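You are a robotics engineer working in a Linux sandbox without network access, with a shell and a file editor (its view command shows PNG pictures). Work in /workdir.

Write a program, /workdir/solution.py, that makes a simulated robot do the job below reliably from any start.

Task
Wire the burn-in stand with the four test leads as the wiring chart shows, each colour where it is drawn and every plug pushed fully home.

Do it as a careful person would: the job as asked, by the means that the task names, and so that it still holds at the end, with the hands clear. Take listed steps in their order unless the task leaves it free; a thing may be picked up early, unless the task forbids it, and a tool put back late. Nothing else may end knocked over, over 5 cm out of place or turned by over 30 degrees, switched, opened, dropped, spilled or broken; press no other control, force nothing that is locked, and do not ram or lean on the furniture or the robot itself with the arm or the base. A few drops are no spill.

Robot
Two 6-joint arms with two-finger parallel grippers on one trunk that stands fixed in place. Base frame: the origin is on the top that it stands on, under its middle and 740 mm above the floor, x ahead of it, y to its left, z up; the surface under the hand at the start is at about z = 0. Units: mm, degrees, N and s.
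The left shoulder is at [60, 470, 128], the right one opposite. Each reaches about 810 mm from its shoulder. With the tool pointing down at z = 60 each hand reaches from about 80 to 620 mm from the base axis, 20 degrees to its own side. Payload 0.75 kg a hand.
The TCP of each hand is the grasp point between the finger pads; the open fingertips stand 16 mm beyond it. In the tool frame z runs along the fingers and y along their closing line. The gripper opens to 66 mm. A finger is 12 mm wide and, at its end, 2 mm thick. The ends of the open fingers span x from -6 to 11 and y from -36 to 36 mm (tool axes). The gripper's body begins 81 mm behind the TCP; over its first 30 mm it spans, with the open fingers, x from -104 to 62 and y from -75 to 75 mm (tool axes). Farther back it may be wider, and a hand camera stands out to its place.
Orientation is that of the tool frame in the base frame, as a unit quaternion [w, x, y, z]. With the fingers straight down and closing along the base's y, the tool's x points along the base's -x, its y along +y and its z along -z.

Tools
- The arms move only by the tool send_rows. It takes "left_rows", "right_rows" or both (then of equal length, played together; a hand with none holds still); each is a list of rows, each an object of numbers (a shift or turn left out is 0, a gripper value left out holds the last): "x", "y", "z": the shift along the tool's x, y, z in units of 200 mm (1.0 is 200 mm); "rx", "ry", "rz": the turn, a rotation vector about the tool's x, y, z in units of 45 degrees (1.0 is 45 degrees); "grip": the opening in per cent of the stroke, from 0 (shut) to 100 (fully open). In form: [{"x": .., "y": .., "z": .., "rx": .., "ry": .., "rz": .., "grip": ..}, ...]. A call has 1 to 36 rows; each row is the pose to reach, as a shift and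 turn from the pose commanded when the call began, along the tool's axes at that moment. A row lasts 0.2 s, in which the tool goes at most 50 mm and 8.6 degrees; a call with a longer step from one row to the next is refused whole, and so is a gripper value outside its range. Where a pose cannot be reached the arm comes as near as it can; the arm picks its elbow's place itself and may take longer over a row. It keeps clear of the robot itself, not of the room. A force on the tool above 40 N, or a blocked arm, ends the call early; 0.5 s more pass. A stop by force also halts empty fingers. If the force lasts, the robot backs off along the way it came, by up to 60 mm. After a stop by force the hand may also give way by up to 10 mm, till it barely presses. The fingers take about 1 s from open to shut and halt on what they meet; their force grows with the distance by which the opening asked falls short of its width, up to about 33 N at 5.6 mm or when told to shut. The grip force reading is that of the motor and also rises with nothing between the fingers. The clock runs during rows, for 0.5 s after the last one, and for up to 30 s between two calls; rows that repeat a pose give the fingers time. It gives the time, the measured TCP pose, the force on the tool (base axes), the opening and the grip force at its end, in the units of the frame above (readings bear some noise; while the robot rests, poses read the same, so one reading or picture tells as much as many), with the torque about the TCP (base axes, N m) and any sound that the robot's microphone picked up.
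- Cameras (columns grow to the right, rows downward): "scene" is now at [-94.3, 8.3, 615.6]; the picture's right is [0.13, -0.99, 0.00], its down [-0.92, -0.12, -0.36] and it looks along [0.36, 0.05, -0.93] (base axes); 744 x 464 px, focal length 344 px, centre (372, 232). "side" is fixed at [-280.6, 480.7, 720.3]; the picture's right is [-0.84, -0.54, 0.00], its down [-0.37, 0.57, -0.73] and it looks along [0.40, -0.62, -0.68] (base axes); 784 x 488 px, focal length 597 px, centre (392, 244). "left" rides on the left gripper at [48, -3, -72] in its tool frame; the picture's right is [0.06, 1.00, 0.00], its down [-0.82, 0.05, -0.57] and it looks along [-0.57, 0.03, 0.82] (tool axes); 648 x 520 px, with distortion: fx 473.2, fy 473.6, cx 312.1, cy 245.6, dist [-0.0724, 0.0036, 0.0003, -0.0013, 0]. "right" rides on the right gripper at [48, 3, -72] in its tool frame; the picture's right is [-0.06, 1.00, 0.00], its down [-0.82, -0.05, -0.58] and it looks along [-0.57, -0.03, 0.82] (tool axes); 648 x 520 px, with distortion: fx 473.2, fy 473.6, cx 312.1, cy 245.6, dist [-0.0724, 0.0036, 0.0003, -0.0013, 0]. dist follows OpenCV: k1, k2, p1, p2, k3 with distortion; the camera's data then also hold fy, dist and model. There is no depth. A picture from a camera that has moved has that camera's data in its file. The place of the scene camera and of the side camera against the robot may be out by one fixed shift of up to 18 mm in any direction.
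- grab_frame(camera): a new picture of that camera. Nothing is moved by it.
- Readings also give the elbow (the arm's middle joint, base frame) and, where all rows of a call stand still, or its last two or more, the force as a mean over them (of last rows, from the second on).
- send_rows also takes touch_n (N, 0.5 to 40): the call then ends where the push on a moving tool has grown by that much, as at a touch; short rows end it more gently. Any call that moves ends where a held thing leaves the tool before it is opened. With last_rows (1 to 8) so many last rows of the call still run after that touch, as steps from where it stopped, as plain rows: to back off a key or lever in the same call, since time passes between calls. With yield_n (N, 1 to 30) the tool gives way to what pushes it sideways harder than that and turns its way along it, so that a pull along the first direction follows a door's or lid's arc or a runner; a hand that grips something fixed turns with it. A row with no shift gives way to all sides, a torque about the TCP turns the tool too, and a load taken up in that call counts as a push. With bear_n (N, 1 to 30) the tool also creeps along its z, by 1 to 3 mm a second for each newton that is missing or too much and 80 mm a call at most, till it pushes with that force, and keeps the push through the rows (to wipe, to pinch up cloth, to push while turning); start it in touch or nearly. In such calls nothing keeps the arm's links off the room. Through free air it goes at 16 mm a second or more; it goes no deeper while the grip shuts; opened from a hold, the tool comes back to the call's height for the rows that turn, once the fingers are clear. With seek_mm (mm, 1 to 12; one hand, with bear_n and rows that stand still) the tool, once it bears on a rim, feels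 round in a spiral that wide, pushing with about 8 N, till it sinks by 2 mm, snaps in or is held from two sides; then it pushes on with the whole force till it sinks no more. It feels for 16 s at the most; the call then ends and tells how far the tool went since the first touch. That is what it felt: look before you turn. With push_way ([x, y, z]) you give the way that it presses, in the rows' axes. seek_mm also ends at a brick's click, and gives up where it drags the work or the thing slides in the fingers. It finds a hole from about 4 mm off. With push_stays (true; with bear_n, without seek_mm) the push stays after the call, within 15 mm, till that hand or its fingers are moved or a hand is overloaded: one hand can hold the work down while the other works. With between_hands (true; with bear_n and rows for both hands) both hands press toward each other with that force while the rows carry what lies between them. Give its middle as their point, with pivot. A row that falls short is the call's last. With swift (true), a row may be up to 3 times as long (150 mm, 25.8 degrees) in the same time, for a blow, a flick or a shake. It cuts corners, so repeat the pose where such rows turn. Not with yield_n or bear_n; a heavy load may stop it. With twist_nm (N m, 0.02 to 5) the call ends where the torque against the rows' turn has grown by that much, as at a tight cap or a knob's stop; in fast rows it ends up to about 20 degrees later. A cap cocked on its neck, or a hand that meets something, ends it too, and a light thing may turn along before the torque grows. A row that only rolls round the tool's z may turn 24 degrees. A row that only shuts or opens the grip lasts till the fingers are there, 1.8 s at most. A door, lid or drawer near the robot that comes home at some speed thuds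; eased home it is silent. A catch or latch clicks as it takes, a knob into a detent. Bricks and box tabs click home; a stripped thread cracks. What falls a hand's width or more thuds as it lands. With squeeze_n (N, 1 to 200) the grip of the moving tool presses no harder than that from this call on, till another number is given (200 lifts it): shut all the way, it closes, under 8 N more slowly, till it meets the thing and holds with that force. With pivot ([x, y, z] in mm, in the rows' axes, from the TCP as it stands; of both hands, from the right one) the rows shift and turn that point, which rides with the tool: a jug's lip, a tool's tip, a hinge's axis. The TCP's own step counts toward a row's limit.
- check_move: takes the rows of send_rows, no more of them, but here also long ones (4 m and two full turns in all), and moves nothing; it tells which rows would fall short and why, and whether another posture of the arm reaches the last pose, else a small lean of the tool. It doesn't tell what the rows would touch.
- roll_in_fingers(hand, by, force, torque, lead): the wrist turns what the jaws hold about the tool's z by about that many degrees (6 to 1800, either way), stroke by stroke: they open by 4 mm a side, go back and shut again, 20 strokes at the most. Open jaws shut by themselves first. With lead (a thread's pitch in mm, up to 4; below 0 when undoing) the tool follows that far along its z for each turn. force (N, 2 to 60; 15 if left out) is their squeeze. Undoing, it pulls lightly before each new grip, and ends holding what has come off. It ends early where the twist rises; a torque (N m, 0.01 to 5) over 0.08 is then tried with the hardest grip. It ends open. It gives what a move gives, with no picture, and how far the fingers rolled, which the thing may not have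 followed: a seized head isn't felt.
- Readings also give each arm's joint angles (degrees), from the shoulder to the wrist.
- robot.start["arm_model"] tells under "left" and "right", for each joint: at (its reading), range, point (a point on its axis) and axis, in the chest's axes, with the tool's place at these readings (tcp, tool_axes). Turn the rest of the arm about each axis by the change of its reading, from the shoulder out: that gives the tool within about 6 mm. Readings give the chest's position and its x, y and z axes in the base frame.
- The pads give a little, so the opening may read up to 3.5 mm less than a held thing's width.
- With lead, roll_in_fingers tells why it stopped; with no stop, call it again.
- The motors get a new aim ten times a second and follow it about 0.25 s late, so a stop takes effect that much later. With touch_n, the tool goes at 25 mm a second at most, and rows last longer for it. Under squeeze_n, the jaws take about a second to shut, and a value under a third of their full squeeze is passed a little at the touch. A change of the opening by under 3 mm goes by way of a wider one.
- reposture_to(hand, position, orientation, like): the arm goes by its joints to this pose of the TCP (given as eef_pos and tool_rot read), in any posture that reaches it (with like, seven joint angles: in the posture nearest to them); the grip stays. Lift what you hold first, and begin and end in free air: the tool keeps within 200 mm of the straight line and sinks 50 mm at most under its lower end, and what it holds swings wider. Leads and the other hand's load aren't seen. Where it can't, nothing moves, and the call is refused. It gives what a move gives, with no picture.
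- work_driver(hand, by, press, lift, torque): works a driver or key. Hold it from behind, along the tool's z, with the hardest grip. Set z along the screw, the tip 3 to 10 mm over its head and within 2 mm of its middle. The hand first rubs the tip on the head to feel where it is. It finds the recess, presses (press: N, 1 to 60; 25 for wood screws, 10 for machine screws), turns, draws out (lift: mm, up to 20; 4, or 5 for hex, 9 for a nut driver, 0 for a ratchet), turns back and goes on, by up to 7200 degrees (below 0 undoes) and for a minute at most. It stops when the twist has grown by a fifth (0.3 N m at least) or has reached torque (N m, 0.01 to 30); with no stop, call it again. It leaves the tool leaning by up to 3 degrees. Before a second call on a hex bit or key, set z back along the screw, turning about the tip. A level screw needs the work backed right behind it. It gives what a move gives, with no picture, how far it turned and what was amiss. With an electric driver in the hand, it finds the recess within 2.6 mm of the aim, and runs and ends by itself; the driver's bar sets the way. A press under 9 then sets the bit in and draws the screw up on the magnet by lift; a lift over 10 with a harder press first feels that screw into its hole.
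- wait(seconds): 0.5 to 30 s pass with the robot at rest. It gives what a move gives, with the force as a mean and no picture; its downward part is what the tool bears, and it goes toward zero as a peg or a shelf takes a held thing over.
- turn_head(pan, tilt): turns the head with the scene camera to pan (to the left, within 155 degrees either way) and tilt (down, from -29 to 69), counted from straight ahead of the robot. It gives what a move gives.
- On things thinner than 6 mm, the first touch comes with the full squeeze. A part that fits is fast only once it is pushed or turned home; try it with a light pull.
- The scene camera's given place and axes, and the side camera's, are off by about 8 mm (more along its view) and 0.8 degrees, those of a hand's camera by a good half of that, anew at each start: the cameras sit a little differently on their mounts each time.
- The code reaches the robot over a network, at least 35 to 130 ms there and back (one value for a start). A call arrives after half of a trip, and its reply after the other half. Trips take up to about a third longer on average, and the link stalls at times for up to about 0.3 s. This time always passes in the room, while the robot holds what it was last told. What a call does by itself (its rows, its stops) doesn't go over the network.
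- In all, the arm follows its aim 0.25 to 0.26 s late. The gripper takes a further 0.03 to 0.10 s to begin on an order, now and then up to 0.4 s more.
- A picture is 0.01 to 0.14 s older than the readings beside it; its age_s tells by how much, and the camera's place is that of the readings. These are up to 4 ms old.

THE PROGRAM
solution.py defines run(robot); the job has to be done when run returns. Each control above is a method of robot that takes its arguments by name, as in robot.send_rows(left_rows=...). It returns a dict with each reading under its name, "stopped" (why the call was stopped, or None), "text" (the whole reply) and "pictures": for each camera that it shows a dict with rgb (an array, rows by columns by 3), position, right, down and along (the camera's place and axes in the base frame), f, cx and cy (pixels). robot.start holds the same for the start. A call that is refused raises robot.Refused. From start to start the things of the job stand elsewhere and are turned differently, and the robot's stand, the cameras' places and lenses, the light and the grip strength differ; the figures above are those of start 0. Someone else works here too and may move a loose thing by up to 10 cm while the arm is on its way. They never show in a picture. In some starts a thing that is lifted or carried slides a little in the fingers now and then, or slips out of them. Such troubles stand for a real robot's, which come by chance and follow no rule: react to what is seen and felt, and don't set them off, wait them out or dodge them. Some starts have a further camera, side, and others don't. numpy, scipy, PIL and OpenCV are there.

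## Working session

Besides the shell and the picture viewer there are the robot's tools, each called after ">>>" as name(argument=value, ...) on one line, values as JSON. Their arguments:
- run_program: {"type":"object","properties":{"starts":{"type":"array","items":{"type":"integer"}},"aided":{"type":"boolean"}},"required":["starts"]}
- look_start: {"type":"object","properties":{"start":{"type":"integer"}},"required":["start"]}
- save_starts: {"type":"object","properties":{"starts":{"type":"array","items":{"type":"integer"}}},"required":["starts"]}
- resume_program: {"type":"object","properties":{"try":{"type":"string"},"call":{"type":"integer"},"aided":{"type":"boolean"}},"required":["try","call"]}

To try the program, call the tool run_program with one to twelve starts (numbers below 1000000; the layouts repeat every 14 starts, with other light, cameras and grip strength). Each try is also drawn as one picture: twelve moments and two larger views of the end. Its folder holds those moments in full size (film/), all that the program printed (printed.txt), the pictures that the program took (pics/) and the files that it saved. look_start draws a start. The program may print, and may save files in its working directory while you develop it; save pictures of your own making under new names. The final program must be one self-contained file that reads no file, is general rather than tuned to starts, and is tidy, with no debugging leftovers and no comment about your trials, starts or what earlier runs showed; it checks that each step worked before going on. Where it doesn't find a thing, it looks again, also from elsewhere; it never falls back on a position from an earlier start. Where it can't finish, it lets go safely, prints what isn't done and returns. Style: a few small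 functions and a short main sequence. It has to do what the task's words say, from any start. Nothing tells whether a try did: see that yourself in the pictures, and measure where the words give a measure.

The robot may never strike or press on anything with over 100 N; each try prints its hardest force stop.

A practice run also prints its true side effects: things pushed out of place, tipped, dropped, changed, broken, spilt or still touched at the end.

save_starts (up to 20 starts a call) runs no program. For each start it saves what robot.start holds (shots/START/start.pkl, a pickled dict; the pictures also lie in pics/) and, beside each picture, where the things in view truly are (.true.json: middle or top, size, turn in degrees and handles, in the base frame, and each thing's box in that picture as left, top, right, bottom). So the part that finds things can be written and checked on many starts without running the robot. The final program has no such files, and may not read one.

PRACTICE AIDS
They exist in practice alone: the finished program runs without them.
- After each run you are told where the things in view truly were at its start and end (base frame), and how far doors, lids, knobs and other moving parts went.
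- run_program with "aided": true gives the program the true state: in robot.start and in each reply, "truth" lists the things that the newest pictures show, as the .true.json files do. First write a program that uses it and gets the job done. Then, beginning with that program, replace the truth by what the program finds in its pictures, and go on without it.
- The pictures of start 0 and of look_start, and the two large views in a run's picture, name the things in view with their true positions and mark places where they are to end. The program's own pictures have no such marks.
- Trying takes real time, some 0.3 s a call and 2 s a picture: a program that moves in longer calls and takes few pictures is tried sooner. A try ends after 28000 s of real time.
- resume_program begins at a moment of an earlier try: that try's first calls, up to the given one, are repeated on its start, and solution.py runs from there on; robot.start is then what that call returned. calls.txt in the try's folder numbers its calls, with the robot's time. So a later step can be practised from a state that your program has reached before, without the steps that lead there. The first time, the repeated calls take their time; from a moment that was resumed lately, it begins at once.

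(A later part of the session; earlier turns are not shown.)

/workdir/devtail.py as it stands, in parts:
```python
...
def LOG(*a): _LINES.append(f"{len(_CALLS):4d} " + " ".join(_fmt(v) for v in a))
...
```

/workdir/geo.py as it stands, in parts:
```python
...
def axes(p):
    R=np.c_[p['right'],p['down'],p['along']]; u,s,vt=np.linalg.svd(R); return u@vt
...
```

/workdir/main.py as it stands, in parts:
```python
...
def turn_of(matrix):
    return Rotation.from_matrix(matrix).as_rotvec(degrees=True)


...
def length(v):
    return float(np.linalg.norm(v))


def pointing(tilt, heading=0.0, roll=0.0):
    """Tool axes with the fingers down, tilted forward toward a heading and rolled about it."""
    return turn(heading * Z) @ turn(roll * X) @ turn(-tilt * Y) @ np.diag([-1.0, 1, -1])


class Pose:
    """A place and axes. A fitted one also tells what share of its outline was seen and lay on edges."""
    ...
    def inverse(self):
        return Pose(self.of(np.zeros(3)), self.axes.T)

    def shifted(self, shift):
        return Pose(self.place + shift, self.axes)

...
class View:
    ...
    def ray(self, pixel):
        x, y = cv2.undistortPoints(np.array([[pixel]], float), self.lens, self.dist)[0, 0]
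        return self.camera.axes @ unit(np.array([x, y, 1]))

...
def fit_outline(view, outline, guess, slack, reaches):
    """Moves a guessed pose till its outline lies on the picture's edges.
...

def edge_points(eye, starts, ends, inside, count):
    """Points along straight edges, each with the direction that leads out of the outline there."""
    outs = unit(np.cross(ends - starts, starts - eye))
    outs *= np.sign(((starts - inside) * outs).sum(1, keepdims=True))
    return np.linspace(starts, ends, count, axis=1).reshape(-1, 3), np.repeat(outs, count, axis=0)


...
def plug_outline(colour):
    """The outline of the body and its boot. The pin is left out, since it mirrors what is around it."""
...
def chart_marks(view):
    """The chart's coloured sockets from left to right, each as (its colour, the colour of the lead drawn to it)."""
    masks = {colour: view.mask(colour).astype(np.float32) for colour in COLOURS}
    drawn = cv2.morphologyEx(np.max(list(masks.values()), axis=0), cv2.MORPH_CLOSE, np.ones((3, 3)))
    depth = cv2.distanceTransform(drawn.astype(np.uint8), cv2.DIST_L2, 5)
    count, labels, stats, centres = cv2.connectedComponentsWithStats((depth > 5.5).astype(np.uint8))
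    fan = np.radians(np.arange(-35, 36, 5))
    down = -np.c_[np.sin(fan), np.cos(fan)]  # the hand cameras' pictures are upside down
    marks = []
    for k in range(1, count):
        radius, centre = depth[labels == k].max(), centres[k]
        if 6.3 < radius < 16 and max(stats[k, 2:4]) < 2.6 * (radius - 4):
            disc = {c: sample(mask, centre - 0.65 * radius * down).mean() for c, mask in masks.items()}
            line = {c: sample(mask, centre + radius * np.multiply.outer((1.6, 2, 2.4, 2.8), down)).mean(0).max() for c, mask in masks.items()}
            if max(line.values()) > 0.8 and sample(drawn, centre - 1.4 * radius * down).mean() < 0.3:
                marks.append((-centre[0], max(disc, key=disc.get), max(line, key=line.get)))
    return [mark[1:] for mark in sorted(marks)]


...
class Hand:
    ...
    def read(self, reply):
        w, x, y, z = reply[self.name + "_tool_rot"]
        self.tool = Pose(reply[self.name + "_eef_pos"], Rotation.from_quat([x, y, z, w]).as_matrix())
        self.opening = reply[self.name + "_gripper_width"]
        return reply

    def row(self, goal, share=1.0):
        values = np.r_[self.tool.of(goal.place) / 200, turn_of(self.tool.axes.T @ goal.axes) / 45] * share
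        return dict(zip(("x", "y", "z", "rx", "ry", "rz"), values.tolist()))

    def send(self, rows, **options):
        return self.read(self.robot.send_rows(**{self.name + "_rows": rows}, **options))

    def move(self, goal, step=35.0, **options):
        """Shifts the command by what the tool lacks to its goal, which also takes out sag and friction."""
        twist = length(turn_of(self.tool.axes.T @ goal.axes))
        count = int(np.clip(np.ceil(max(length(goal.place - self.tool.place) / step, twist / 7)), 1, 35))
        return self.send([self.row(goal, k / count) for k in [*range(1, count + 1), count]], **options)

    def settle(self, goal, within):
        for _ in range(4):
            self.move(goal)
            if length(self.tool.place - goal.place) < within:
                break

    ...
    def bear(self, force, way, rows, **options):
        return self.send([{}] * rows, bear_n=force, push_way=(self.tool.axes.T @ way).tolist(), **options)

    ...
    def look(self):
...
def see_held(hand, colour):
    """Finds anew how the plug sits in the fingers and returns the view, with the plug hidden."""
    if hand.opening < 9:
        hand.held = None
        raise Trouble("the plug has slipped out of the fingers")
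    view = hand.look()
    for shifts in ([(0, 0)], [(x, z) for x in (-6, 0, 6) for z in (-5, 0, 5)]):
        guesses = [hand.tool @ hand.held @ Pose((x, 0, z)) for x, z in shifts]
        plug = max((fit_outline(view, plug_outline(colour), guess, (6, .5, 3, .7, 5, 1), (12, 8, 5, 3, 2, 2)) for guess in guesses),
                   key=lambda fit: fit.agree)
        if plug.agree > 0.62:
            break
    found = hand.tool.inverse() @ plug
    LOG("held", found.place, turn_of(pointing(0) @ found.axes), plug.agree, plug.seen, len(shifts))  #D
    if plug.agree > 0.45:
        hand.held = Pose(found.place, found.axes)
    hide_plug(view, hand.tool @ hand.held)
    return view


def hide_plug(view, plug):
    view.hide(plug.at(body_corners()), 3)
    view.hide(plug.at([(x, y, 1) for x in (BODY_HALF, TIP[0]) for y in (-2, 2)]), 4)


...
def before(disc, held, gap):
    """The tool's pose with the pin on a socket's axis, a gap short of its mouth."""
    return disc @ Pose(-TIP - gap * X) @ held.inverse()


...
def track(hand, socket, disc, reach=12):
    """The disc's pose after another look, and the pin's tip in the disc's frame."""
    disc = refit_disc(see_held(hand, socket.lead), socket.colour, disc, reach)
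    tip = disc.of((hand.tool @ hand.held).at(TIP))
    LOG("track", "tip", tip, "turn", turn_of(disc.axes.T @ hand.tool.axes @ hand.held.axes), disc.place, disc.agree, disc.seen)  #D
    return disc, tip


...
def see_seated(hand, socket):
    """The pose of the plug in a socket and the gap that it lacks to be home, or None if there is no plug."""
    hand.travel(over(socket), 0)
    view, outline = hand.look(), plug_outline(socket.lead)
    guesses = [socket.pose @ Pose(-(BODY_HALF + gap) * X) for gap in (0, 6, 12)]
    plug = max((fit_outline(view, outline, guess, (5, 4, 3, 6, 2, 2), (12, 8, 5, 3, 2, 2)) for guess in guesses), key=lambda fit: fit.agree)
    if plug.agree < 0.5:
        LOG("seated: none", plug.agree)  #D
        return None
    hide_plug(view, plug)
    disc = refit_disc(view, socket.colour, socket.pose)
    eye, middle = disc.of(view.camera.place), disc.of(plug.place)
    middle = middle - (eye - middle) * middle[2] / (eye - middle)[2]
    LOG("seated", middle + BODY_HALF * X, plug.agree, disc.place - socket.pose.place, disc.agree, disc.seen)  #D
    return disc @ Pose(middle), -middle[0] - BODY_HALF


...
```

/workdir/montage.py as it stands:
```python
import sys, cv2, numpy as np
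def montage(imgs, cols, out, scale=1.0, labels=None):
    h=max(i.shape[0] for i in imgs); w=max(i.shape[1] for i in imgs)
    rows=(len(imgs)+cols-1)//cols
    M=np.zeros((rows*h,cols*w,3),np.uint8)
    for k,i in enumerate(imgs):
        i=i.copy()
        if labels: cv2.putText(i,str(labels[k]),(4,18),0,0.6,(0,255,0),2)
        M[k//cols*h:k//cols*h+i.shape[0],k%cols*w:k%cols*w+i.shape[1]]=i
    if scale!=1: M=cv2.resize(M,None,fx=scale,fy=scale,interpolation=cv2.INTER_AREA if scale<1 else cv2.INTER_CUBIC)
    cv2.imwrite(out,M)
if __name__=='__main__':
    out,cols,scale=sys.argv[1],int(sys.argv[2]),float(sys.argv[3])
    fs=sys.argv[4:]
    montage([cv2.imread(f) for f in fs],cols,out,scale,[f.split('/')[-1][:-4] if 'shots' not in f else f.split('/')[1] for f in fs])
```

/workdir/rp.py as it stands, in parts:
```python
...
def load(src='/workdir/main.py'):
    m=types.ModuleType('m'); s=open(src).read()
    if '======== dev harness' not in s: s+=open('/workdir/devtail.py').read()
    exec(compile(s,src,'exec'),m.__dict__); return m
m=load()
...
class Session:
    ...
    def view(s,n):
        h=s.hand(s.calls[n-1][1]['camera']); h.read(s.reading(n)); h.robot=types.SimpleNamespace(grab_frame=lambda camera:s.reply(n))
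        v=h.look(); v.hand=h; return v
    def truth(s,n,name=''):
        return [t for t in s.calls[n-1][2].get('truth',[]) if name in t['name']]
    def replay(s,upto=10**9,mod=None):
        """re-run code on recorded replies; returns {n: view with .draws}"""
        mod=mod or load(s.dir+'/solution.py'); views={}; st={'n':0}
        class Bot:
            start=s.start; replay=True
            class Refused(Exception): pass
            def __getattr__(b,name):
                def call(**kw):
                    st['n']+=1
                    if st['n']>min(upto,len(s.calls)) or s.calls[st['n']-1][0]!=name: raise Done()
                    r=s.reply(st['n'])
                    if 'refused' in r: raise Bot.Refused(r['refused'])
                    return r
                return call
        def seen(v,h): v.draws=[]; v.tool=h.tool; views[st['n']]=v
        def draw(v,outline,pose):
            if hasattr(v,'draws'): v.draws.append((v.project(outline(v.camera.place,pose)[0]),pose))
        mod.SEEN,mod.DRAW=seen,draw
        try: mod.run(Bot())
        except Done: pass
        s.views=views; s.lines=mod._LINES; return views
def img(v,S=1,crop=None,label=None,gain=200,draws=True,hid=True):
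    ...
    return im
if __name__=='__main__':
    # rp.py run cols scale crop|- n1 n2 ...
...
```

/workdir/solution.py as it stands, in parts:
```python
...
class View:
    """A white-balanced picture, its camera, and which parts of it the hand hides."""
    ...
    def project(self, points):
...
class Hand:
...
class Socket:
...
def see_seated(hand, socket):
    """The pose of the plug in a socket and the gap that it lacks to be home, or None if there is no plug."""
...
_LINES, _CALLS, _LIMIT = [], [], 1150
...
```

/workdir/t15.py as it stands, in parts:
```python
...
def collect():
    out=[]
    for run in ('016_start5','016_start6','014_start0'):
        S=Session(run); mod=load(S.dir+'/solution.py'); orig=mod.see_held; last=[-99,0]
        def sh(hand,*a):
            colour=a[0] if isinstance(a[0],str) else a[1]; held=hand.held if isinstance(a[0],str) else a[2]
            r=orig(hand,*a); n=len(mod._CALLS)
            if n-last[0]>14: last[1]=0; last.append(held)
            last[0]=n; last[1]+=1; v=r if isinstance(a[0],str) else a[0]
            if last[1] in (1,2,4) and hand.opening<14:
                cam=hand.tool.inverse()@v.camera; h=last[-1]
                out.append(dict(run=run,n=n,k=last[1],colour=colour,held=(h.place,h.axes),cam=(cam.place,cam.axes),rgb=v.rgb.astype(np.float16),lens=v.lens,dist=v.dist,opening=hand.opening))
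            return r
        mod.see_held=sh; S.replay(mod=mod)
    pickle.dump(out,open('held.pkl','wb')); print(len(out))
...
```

```bash
cd /workdir && python3 - <<'EOF'
s=open('main.py').read()
a=s.index("    view = hand.look()\n    for shifts in"); b=s.index("    hide_plug(view, hand.tool @ hand.held)")
s=s[:a]+'''    view, outline, plug = hand.look(), plug_outline(colour), hand.tool @ hand.held
    still = fit_outline(view, outline, plug, [0.03] * 6, (2,))
    guesses = [plug] if still.agree > 0.5 else [plug @ Pose((x, 0, z)) for x in (-6, 0, 6) for z in (-5, 0, 5)]
    moved = best_fit(view, outline, guesses, (6, .5, 3, .7, 8, 1))
    LOG("held", (hand.tool.inverse() @ moved).place, turn_of(pointing(0) @ hand.tool.axes.T @ moved.axes), moved.agree, still.agree)  #D
    if moved.agree > max(0.5, still.agree + 0.12):
        hand.held = hand.tool.inverse() @ moved
'''+s[b:]
s=s.replace('''def edge_points(''','''def best_fit(view, outline, guesses, slack):
    return max((fit_outline(view, outline, guess, slack, (12, 8, 5, 3, 2, 2)) for guess in guesses), key=lambda fit: fit.agree)


def edge_points(''')
s=s.replace('''    plug = max((fit_outline(view, outline, guess, (5, 4, 3, 6, 2, 2), (12, 8, 5, 3, 2, 2)) for guess in guesses), key=lambda fit: fit.agree)
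''','''    plug = best_fit(view, outline, guesses, (5, 4, 3, 6, 2, 2))
''')
open('main.py','w').write(s)
EOF
cat > e2.py <<'EOF'

def stroke(hand, way, back, shift):
    rows = [hand.row(hand.tool.shifted(shift - k * back * way)) for k in (1, 1, .5, .2, 0, 0)]
    return hand.send(rows)

def experiment(robot, s):
    hand, socket = s.hand, s.socket
    disc = socket.pose
    rng = np.random.default_rng(1)
    for trial in range(9):
        LOG("=== trial", trial % 3)
        hand.settle(before(disc, hand.held, 40).shifted(np.r_[0, rng.uniform(-5, 5, 2)]), 6)
        disc, tip = track(hand, socket, disc, 20)
        way = disc.axes[:, 0]
        hand.move(before(disc, hand.held, 15))
        disc, tip = track(hand, socket, disc)
        for k, gap in enumerate((6, 3, 3, 3)):
            if trial % 3: stroke(hand, way, 25, disc.axes @ (-3 * X - tip))
            else: hand.move(before(disc, hand.held, gap))
            disc, tip = track(hand, socket, disc)
            if length(tip[1:]) < 1.0 and tip[0] > -6: break
        if trial % 3 == 2:
            r = hand.move(hand.tool.shifted((11 - tip[0]) * way), 2.5)
        else:
            t = hand.send([{}])["clock"]
            r = hand.bear(9, way, 10, seek_mm=5); LOG("advance F t", r["clock"] - t)
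        LOG("advance F", np.array(r["right_contact_force"]))
        disc, tip = track(hand, socket, disc)
        hand.move(hand.tool.shifted(-35 * way), 8)
EOF
python3 mkexp.py 016_start5 173 e2.py; cat > ex2.py <<'EOF'
import sys
out='';h=''
for l in open(f'runs/{sys.argv[1]}/log.txt'):
    if '===' in l: out+='\n'+l.strip()[-8:]+' '
    elif ' held ' in l: h=l.split('] [')[1].split()[1]
    elif 'track' in l: out+=l.split('tip ')[1].split(' turn')[0]+'p'+h[:2]+' '
    elif 'advance' in l: out+='ADV '+l.split('F ')[1].strip()+' -> '
    elif 'seek_mm' in l: pass
    else: out+=l
print(out)
EOF
```

```text
ok ['hands', 'hand', 'bench', 'socket', 'plug', 'disc'] send_rows
```

>>> resume_program(try="016_start5", call=173, aided=true)

```text
start 5: the program ran to its end; ended at 331 s after 116 calls; force stops 0; side effects: burn blue plug is still touched; picture: runs/018_start5/film.png
truly, at the start (base frame, mm): black test lead middle [35.0, 249.0, 3.0]; black plug middle [156.0, 200.0, 7.0], turned -128.0 degrees; black plug middle [113.0, 144.0, 7.0], turned -128.0 degrees; red test lead middle [52.0, 72.0, 3.0]; red plug middle [173.0, 24.0, 7.0], turned -127.0 degrees; red plug middle [131.0, -31.0, 7.0], turned -127.0 degrees; blue test lead middle [44.0, -216.0, 4.0]; blue plug middle [161.0, -160.0, 7.0], turned -80.0 degrees; blue plug middle [174.0, -229.0, 7.0], turned -81.0 degrees; yellow test lead middle [-9.0, -272.0, 3.0]; yellow plug middle [120.0, -286.0, 7.0], turned -110.0 degrees; yellow plug middle [94.0, -351.0, 7.0], turned -112.0 degrees; wiring chart middle [528.0, -126.0, 133.0], turned -88.0 degrees
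truly, at the end (base frame, mm): black test lead middle [35.0, 249.0, 3.0]; black plug middle [156.0, 200.0, 7.0], turned -128.0 degrees; black plug middle [113.0, 144.0, 7.0], turned -128.0 degrees; red test lead middle [52.0, 72.0, 3.0]; red plug middle [173.0, 24.0, 7.0], turned -127.0 degrees; red plug middle [131.0, -31.0, 7.0], turned -127.0 degrees; blue test lead middle [94.0, -135.0, 10.0]; blue plug middle [238.0, -123.0, 33.0], turned -90.0 degrees; blue plug middle [179.0, -231.0, 7.0], turned -111.0 degrees; yellow test lead middle [70.0, -102.0, 4.0]; yellow plug middle [221.0, -83.0, 7.0], turned -105.0 degrees; yellow plug middle [101.0, -257.0, 7.0], turned -157.0 degrees; wiring chart middle [528.0, -126.0, 133.0], turned -88.0 degrees
```

```bash
cd /workdir && python3 ex2.py 018_start5
```

```text
Traceback (most recent call last):
  File "/workdir/ex2.py", line 5, in <module>
    elif ' held ' in l: h=l.split('] [')[1].split()[1]
                          ~~~~~~~~~~~~~~^^^
IndexError: list index out of range
```

```bash
cd /workdir && head -5 runs/018_start5/log.txt | cut -c1-160
```

```text
   0 === trial 0
   2 held [-1.1 -0.2 12.6] [0.2 17.5 0.4] 0.93 0.95
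   2 track tip [-40.5 2.1 1.5] turn [-0.4 -0.2 0.1] [285.3 -123.8 34.9] 1.00 1.00
   4 held [-1.1 -0.2 12.5] [0.2 17.7 0.5] 0.93 0.97
   4 track tip [-16.6 -4.3 -1.6] turn [-0.5 0.2 0.1] [285.7 -123.8 36.4] 1.00 0.64
```

```bash
cd /workdir && sed -i "s/elif ' held ' in l: h=.*/elif ' held [' in l: h=l.split('] [')[1].split()[1]/; s/    elif 'seek_mm' in l: pass//" ex2.py && sed -i "s/    elif ' held \[' in l/    elif 'seek_mm' in l: pass\n    elif ' held [' in l/" ex2.py && python3 ex2.py 018_start5
```

```text
 trial 0 [-40.5 2.1 1.5]p17 [-16.6 -4.3 -1.6]p17 [-7.6 -1.2 -0.2]p17 [-3.0 3.4 0.5]p18 [-1.9 2.4 0.4]p17 [-2.9 -0.3 -2.1]p18 ADV t 19.20 -> ADV [-10.7 -2.5 9.6] -> [14.5 0.1 -0.0]p11 
 trial 1 [-40.9 -8.4 0.2]p13 [-15.6 3.7 9.6]p14 [-3.8 -1.1 -1.6]p13 [-2.6 0.6 -0.6]p14 ADV t 8.30 -> ADV [1.1 1.0 0.1] -> [11.9 0.5 -0.2]p14 
 trial 2 [-38.4 -1.9 2.2]p13 [-17.5 -3.7 3.7]p13 [-4.3 0.6 -0.6]p13 ADV [-5.7 -7.1 3.5] -> [6.4 0.5 -0.3]p14 
 trial 0 [-38.9 3.7 2.2]p13 [-16.7 -4.8 3.0]p13 [-6.3 0.8 0.7]p14 [-4.7 0.3 -0.1]p13 ADV t 12.60 -> ADV [1.5 0.6 -0.5] -> [17.7 0.5 0.6]p14   50   . {} [234.7 -123.0 46.3] F [1.2 3.4 -0.7] 11.90 (heard: pop) 

 trial 1 [-41.4 -1.0 -2.9]p12 [-16.8 -3.7 2.6]p13 [-3.4 2.1 0.1]p13 [-2.8 0.5 1.2]p13 [-2.0 -1.1 -0.5]p13 [-4.2 -0.3 0.3]p13 ADV t 13.00 -> ADV [1.3 0.4 -0.4] -> [17.2 0.5 -0.7]p13   66   . {} [234.2 -123.2 46.9] F [1.0 3.8 -1.1] 11.90 (heard: pop) 

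 trial 2 [-39.0 2.7 3.4]p11 [-17.6 -4.8 4.7]p12 [-3.7 -0.2 -1.3]p12 [-2.6 1.8 -0.5]p12 [-2.6 -0.3 0.4]p13 ADV [-4.2 -6.2 2.6] -> [7.1 0.1 -1.0]p13 
 trial 0 [-39.7 -0.2 5.3]p11 [-18.4 -4.7 1.4]p11 [-5.2 0.8 1.1]p12 [-3.6 0.2 0.5]p12 ADV t 10.00 -> ADV [2.1 1.1 -1.0] -> [17.0 0.1 0.1]p12   91   . {} [234.7 -121.9 46.3] F [1.3 2.6 -1.1] 11.90 (heard: pop) 

 trial 1 [-39.3 -2.4 1.4]p11 [-16.7 -2.2 3.1]p12 [-4.2 -1.1 -0.8]p11 [-2.7 0.4 1.4]p12 [-3.2 -0.0 -0.3]p12 ADV t 5.70 -> ADV [0.2 0.5 -0.7] -> [13.2 0.3 -0.8]p12 
 trial 2 [-39.1 -5.2 0.9]p11 [-17.4 -3.1 5.0]p10 [-4.2 2.2 -0.3]p11 [-1.7 0.6 -0.2]p11 ADV [-7.8 -9.1 4.6] -> [2.7 0.8 -1.8]p12 
```

```bash
cd /workdir && python3 - <<'EOF'
from rp import *
ims=[]
for run,ns in (('016_start0',(37,40,46)),('016_start7',(37,40,46))):
    S=Session(run); V=S.replay(max(ns)); ims+=[img(V[n],1,None,n) for n in ns]
montage(ims,3,'v/a.png',.62)
EOF
```

```text
(no output)
```

View /workdir/v/a.png

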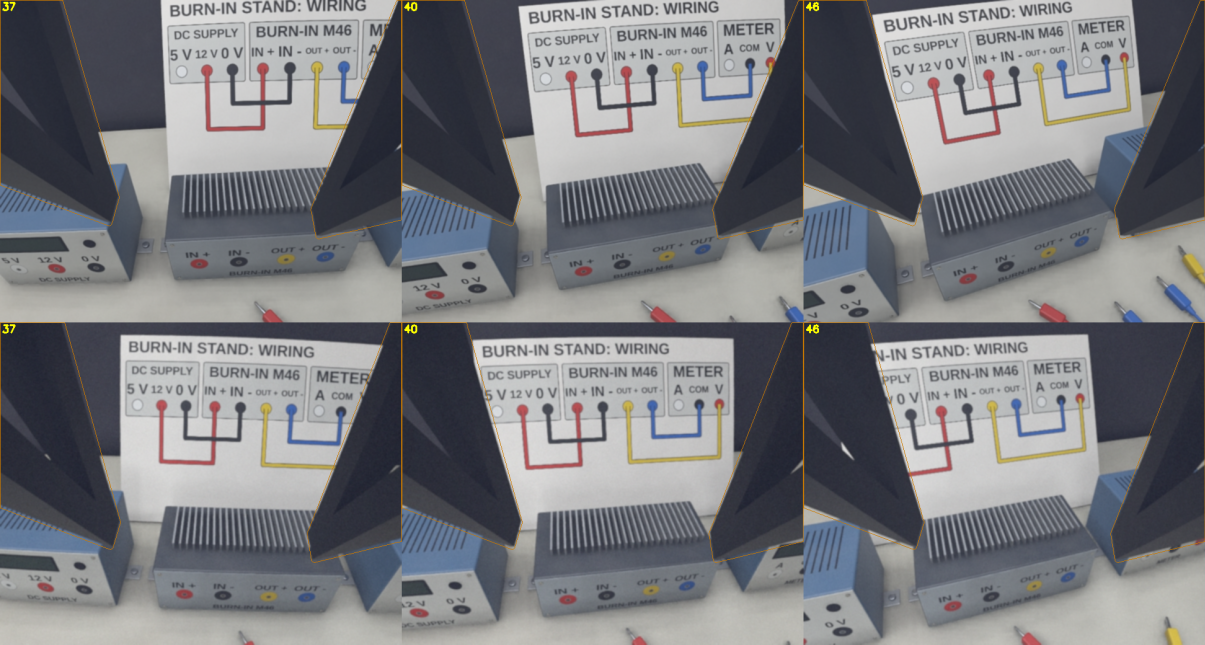

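```bash
cd /workdir && python3 - <<'EOF'
s=open('main.py').read()
s=s.replace("if 6.3 < radius < 16 and max(stats[k, 2:4]) < 2.6 * (radius - 4):","if 6.3 < radius < 16 and max(stats[k, 2:4]) < 2.6 * (radius - 4) and view.ray(centre)[2] > -0.6:")
open('main.py','w').write(s)
from rp import *
ims=[]
S=Session('016_start6'); ns=[n for n in S.files if 472<n<530]; print(ns); V=S.replay(530); ims+=[img(V[n],1,None,n) for n in (ns[0],ns[2],ns[3])]
S=Session('016_start5'); ns=[n for n in S.files if 602<n<625]; print(ns); V=S.replay(625); ims+=[img(V[n],1,None,n) for n in (ns[0],ns[2],ns[4])]
montage(ims,3,'v/a.png',.7)
EOF
awk '$1>=466 && $1<=490' runs/016_start6/log.txt | cut -c1-110;  awk '$1>=595 && $1<=622' runs/016_start5/log.txt | cut -c1-110
```

```text
[474, 478, 480, 498, 501, 504, 513, 517, 520]
[603, 607, 610, 617, 620, 622, 624]
 466 === job right blue [297.5 -33.0 39.3] [206.9 -22.4 -9.4 28.3] 
 470 disc [292.7 -24.1 39.7] [0.0 -0.9 -0.2] 1.00 1.00
 475 grip (18 -15) [267.4 2.3 -2.6 38.4]
 478 plug 60 [262.6 5.3 6.2] [-0.6 -0.3 39.1] 1.00 1.00
 480 plug 25 [261.7 4.6 6.5] [-2.5 -0.5 38.8] 1.00 1.00
 486 down [-6.3 3.4 12.4]
 487 down [-5.7 8.2 7.3]
 489 shut [-1.9 14.5 9.7] 0.60
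 489 TROUBLE the fingers have not closed on the plug alone
 595 === job left red [302.9 197.7 40.1] [182.7 31.5 -11.1 -34.9] 
 599 disc [297.1 197.2 39.9] [0.0 -1.9 -0.6] 1.00 1.00
 604 grip (18 0) [182.8 31.3 -2.6 -45.4]
 607 plug 60 [178.0 21.2 4.9] [1.2 0.2 -46.6] 1.00 1.00
 610 plug 25 [175.4 23.0 5.0] [-1.0 -2.2 133.7] 0.72 1.00
 613 down [4.5 -1.6 1.8]
 615 shut [-3.6 -2.5 3.7] 11.90
 617 held [-4.5 -0.6 15.1] [-0.0 19.8 0.2] 0.46 0.45 9
 620 held [-6.7 -0.1 18.4] [-0.0 18.9 0.6] 0.46 0.43 9
 620 track tip [-121.7 -105.2 24.9] turn [-0.2 -2.3 111.5] [297.1 197.2 39.9] 1.00 1.00
 622 held [-7.0 -0.0 18.6] [-0.1 19.3 0.7] 0.46 0.45 9
 622 track tip [-122.3 -104.3 24.2] turn [-0.7 -2.0 111.6] [297.1 197.2 39.9] 1.00 1.00
```

View /workdir/v/a.png

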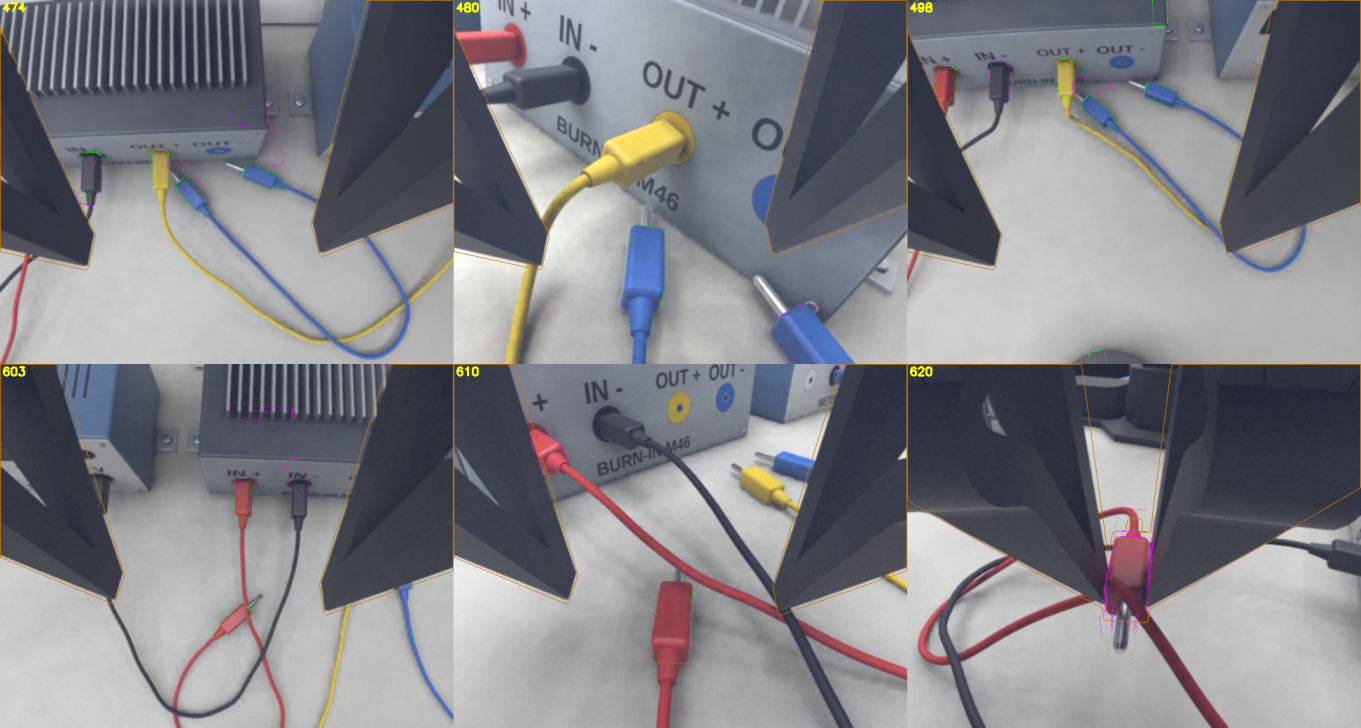

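```bash
cd /workdir && cat > t18.py <<'EOF'
from rp import *
import pickle,sys
def collect(runs):
    out=[]
    for run in runs:
        S=Session(run); mod=load(S.dir+'/solution.py'); orig=mod.see_seated
        def ss(hand,socket):
            pose=socket.pose; r=orig(hand,socket); n=len(mod._CALLS); v=S.cur
            T=[t for t in S.truth(n,socket.lead+' plug') if t['centre'][2]>25]
            t=min(T,key=lambda t:abs(t['centre'][1]-pose.place[1]),default=None)
            out.append(dict(run=run,n=n,colour=socket.colour,lead=socket.lead,disc=(pose.place,pose.axes),cam=(v.camera.place,v.camera.axes),rgb=v.rgb.astype(np.float16),lens=v.lens,dist=v.dist,hidden=S.hid,x=t and t['centre'][0],old=r and -r[1])); return r
        mod.see_seated=ss; ol=mod.Hand.look
        def look(h): v=ol(h); S.cur=v; S.hid=v.hidden.copy(); return v
        mod.Hand.look=look; S.replay(mod=mod)
    return out
def mk(r):
    v=m.View.__new__(m.View); v.rgb=r['rgb'].astype(np.float32); v.lens,v.dist=r['lens'],r['dist']; v.camera=m.Pose(*r['cam']); v.hidden=r['hidden'].copy(); return v
def measure(r):
    v=mk(r); v.draws=[]; m.DRAW=lambda vv,o,p:vv.draws.append((vv.project(o(vv.camera.place,p)[0]),p))
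    h=types.SimpleNamespace(travel=lambda *a:0,look=lambda:v); m._LINES.clear()
    res=m.see_seated(h,m.Socket(r['colour'],r['lead'],m.Pose(*r['disc']))); return res,v,m._LINES[-1]
if __name__=='__main__':
    if len(sys.argv)>1: pickle.dump(collect(sys.argv[1:]),open('seat.pkl','wb'))
    for r in pickle.load(open('seat.pkl','rb')):
        res,v,l=measure(r); print(r['run'][-2:],r['n'],r['lead'][:3],'true',r['x'] and r['x']-279,l[12:34],end=' | ')
EOF
python3 t18.py 016_start5 016_start6 | grep -v "^Not done"; awk '$1>=575 && $1<=588' runs/016_start5/log.txt | grep -v held| cut -c1-130
```

```text
t5 283 blu true -6.0 [-6.4 0.1 0.0] 1.00 [- | t5 298 blu true 0.0 [-0.1 -0.2 0.0] 1.00 [ | t5 482 red true -7.0 [-6.7 0.1 0.0] 0.96 [- | t5 494 red true 0.0 [-0.1 1.0 0.0] 0.89 [- | t5 543 bla true 0.0 [0.2 0.8 0.0] 0.61 [-0 | t5 588 bla true -2.0 [-1.7 0.1 0.0] 0.75 [- | t5 848 blu true -8.0 [-7.6 -1.0 0.0] 1.00 [ | t5 863 blu true 0.0 [-0.2 -0.5 0.0] 0.89 [ | t5 1012 yel true -9.0 [-9.8 -0.2 0.0] 1.00 [ | t5 1025 yel true 0.0 [-0.6 -0.2 0.0] 0.87 [ | t5 1556 bla true -2.0 [-1.8 -0.2 0.0] 0.61 [ | t5 1561 red true 0.0  none 0.00 | t5 1566 bla true 0.0  none 0.00 | t5 1573 yel true 0.0 [-0.7 0.1 0.0] 0.83 [0 | t5 1579 blu true 0.0 [-0.4 -0.2 0.0] 0.87 [ | t5 1585 blu true 0.0 [-0.1 0.2 0.0] 0.96 [- | t5 1705 bla true -2.0 [-1.8 -0.2 0.0] 0.61 [ | t5 1712 yel true 0.0 [-0.4 0.0 0.0] 0.81 [0 | t5 1718 blu true 0.0 [-0.4 -0.2 0.0] 0.90 [ | t5 1724 blu true 0.0 [-0.1 0.1 0.0] 0.98 [- | t6 171 bla true -7.0 [-7.3 1.3 0.0] 0.71 [- | t6 183 bla true 0.0 [-0.2 0.5 0.0] 0.70 [- | t6 230 bla true 0.0 [-0.2 0.1 0.0] 0.70 [- | t6 280 red true 0.0 [-0.2 0.1 0.0] 0.85 [0 | t6 330 red true -8.0 [-8.0 0.8 0.0] 1.00 [- | t6 342 red true 0.0 [0.1 1.2 0.0] 0.82 [-0 | t6 400 yel true -5.0 [-4.4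 -0.2 0.0] 0.97 [ | t6 413 yel true 0.0 [4.1 -0.3 0.0] 0.74 [- | t6 458 yel true 0.0 [-0.3 -0.0 0.0] 1.00 [ | t6 634 blu true -7.0 [-7.6 0.2 0.0] 1.00 [- | t6 647 blu true 0.0 [-0.2 0.1 0.0] 1.00 [- | t6 709 blu true -10.0 [-10.2 -1.4 0.0] 1.00  | t6 722 blu true 0.0 [2.7 -0.1 0.0] 0.60 [0 | t6 731 red true 0.0 [-0.2 0.0 0.0] 0.90 [0 | t6 737 bla true 0.0 [-0.6 0.1 0.0] 0.71 [- | t6 743 red true 0.0 [0.1 1.0 0.0] 0.81 [-1 | t6 749 bla true 0.0 [-0.6 0.4 0.0] 0.71 [- | t6 757 yel true 0.0 [-0.5 0.1 0.0] 0.94 [- | t6 763 blu true 0.0 [3.1 -0.1 0.0] 0.58 [- | t6 769 blu true 0.0 [-0.1 0.4 0.0] 0.99 [- | t6 775 yel true 0.0 [-0.2 0.4 0.0] 0.97 [- | 
 575 track tip [-17.2 4.0 -2.2] turn [0.8 -0.1 -0.2] [293.1 145.4 41.0] 1.00 0.59
 577 track tip [-7.0 0.2 0.1] turn [0.1 0.0 -0.1] [293.5 146.0 40.5] 1.00 0.58
 579 track tip [17.2 0.2 -2.2] turn [-0.3 1.5 -0.1] [293.5 146.0 40.5] 1.00 0.58
 580   . {bear_n: 16} [279.3 146.3 51.0] F [-17.6 4.8 0.3] 11.90 () 
 581   . {bear_n: 20} [279.4 146.5 51.1] F [-22.7 5.4 -2.9] 11.90 () 
 582   . {bear_n: 24} [279.3 146.5 51.2] F [-25.2 3.1 -4.0] 11.90 () 
 583   . {bear_n: 2} [278.4 146.8 51.6] F [-5.3 -7.7 -1.1] 11.90 () 
 588 seated [-0.9 0.1 0.0] 0.74 [-0.5 -0.5 0.4] 1.00 0.58
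```

```bash
cd /workdir && python3 - <<'EOF'
from t18 import *
st,calls=pickle.load(open('runs/016_start6/calls.pkl','rb'))
k=0
for c in calls:
    if 'touch_n' in c[1] and k<3:
        h='left' if 'left_rows' in c[1] else 'right'; print(c[2]['stopped'],c[2][h+'_contact_force']); k+=1
R={(r['run'][-1],r['n']):r for r in pickle.load(open('seat.pkl','rb'))}
ims=[]
for k in (('5',1561),('5',1566),('6',413),('6',722),('5',543)):
    res,v,l=measure(R[k]); v.draws=v.draws if not res else [d for d in v.draws if d[1].agree==max(q[1].agree for q in v.draws[:3])]+v.draws[3:]
    ims.append(img(v,2,(250,230,410,520),k[1]))
montage(ims,5,'v/a.png',.9)
EOF
```

```text
stopped in row 6 (left hand): the force on the tool changed by as much as was asked; the commanded pose now lies on the row's line, as far along as the tool got [-0.8, 1.1, 5.9]
stopped in row 5 (left hand): the force on the tool changed by as much as was asked; the commanded pose now lies on the row's line, as far along as the tool got [0.7, 0.4, 5.4]
stopped in row 6 (left hand): the force on the tool changed by as much as was asked; the commanded pose now lies on the row's line, as far along as the tool got [-0.3, 2.5, 4.4]
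```

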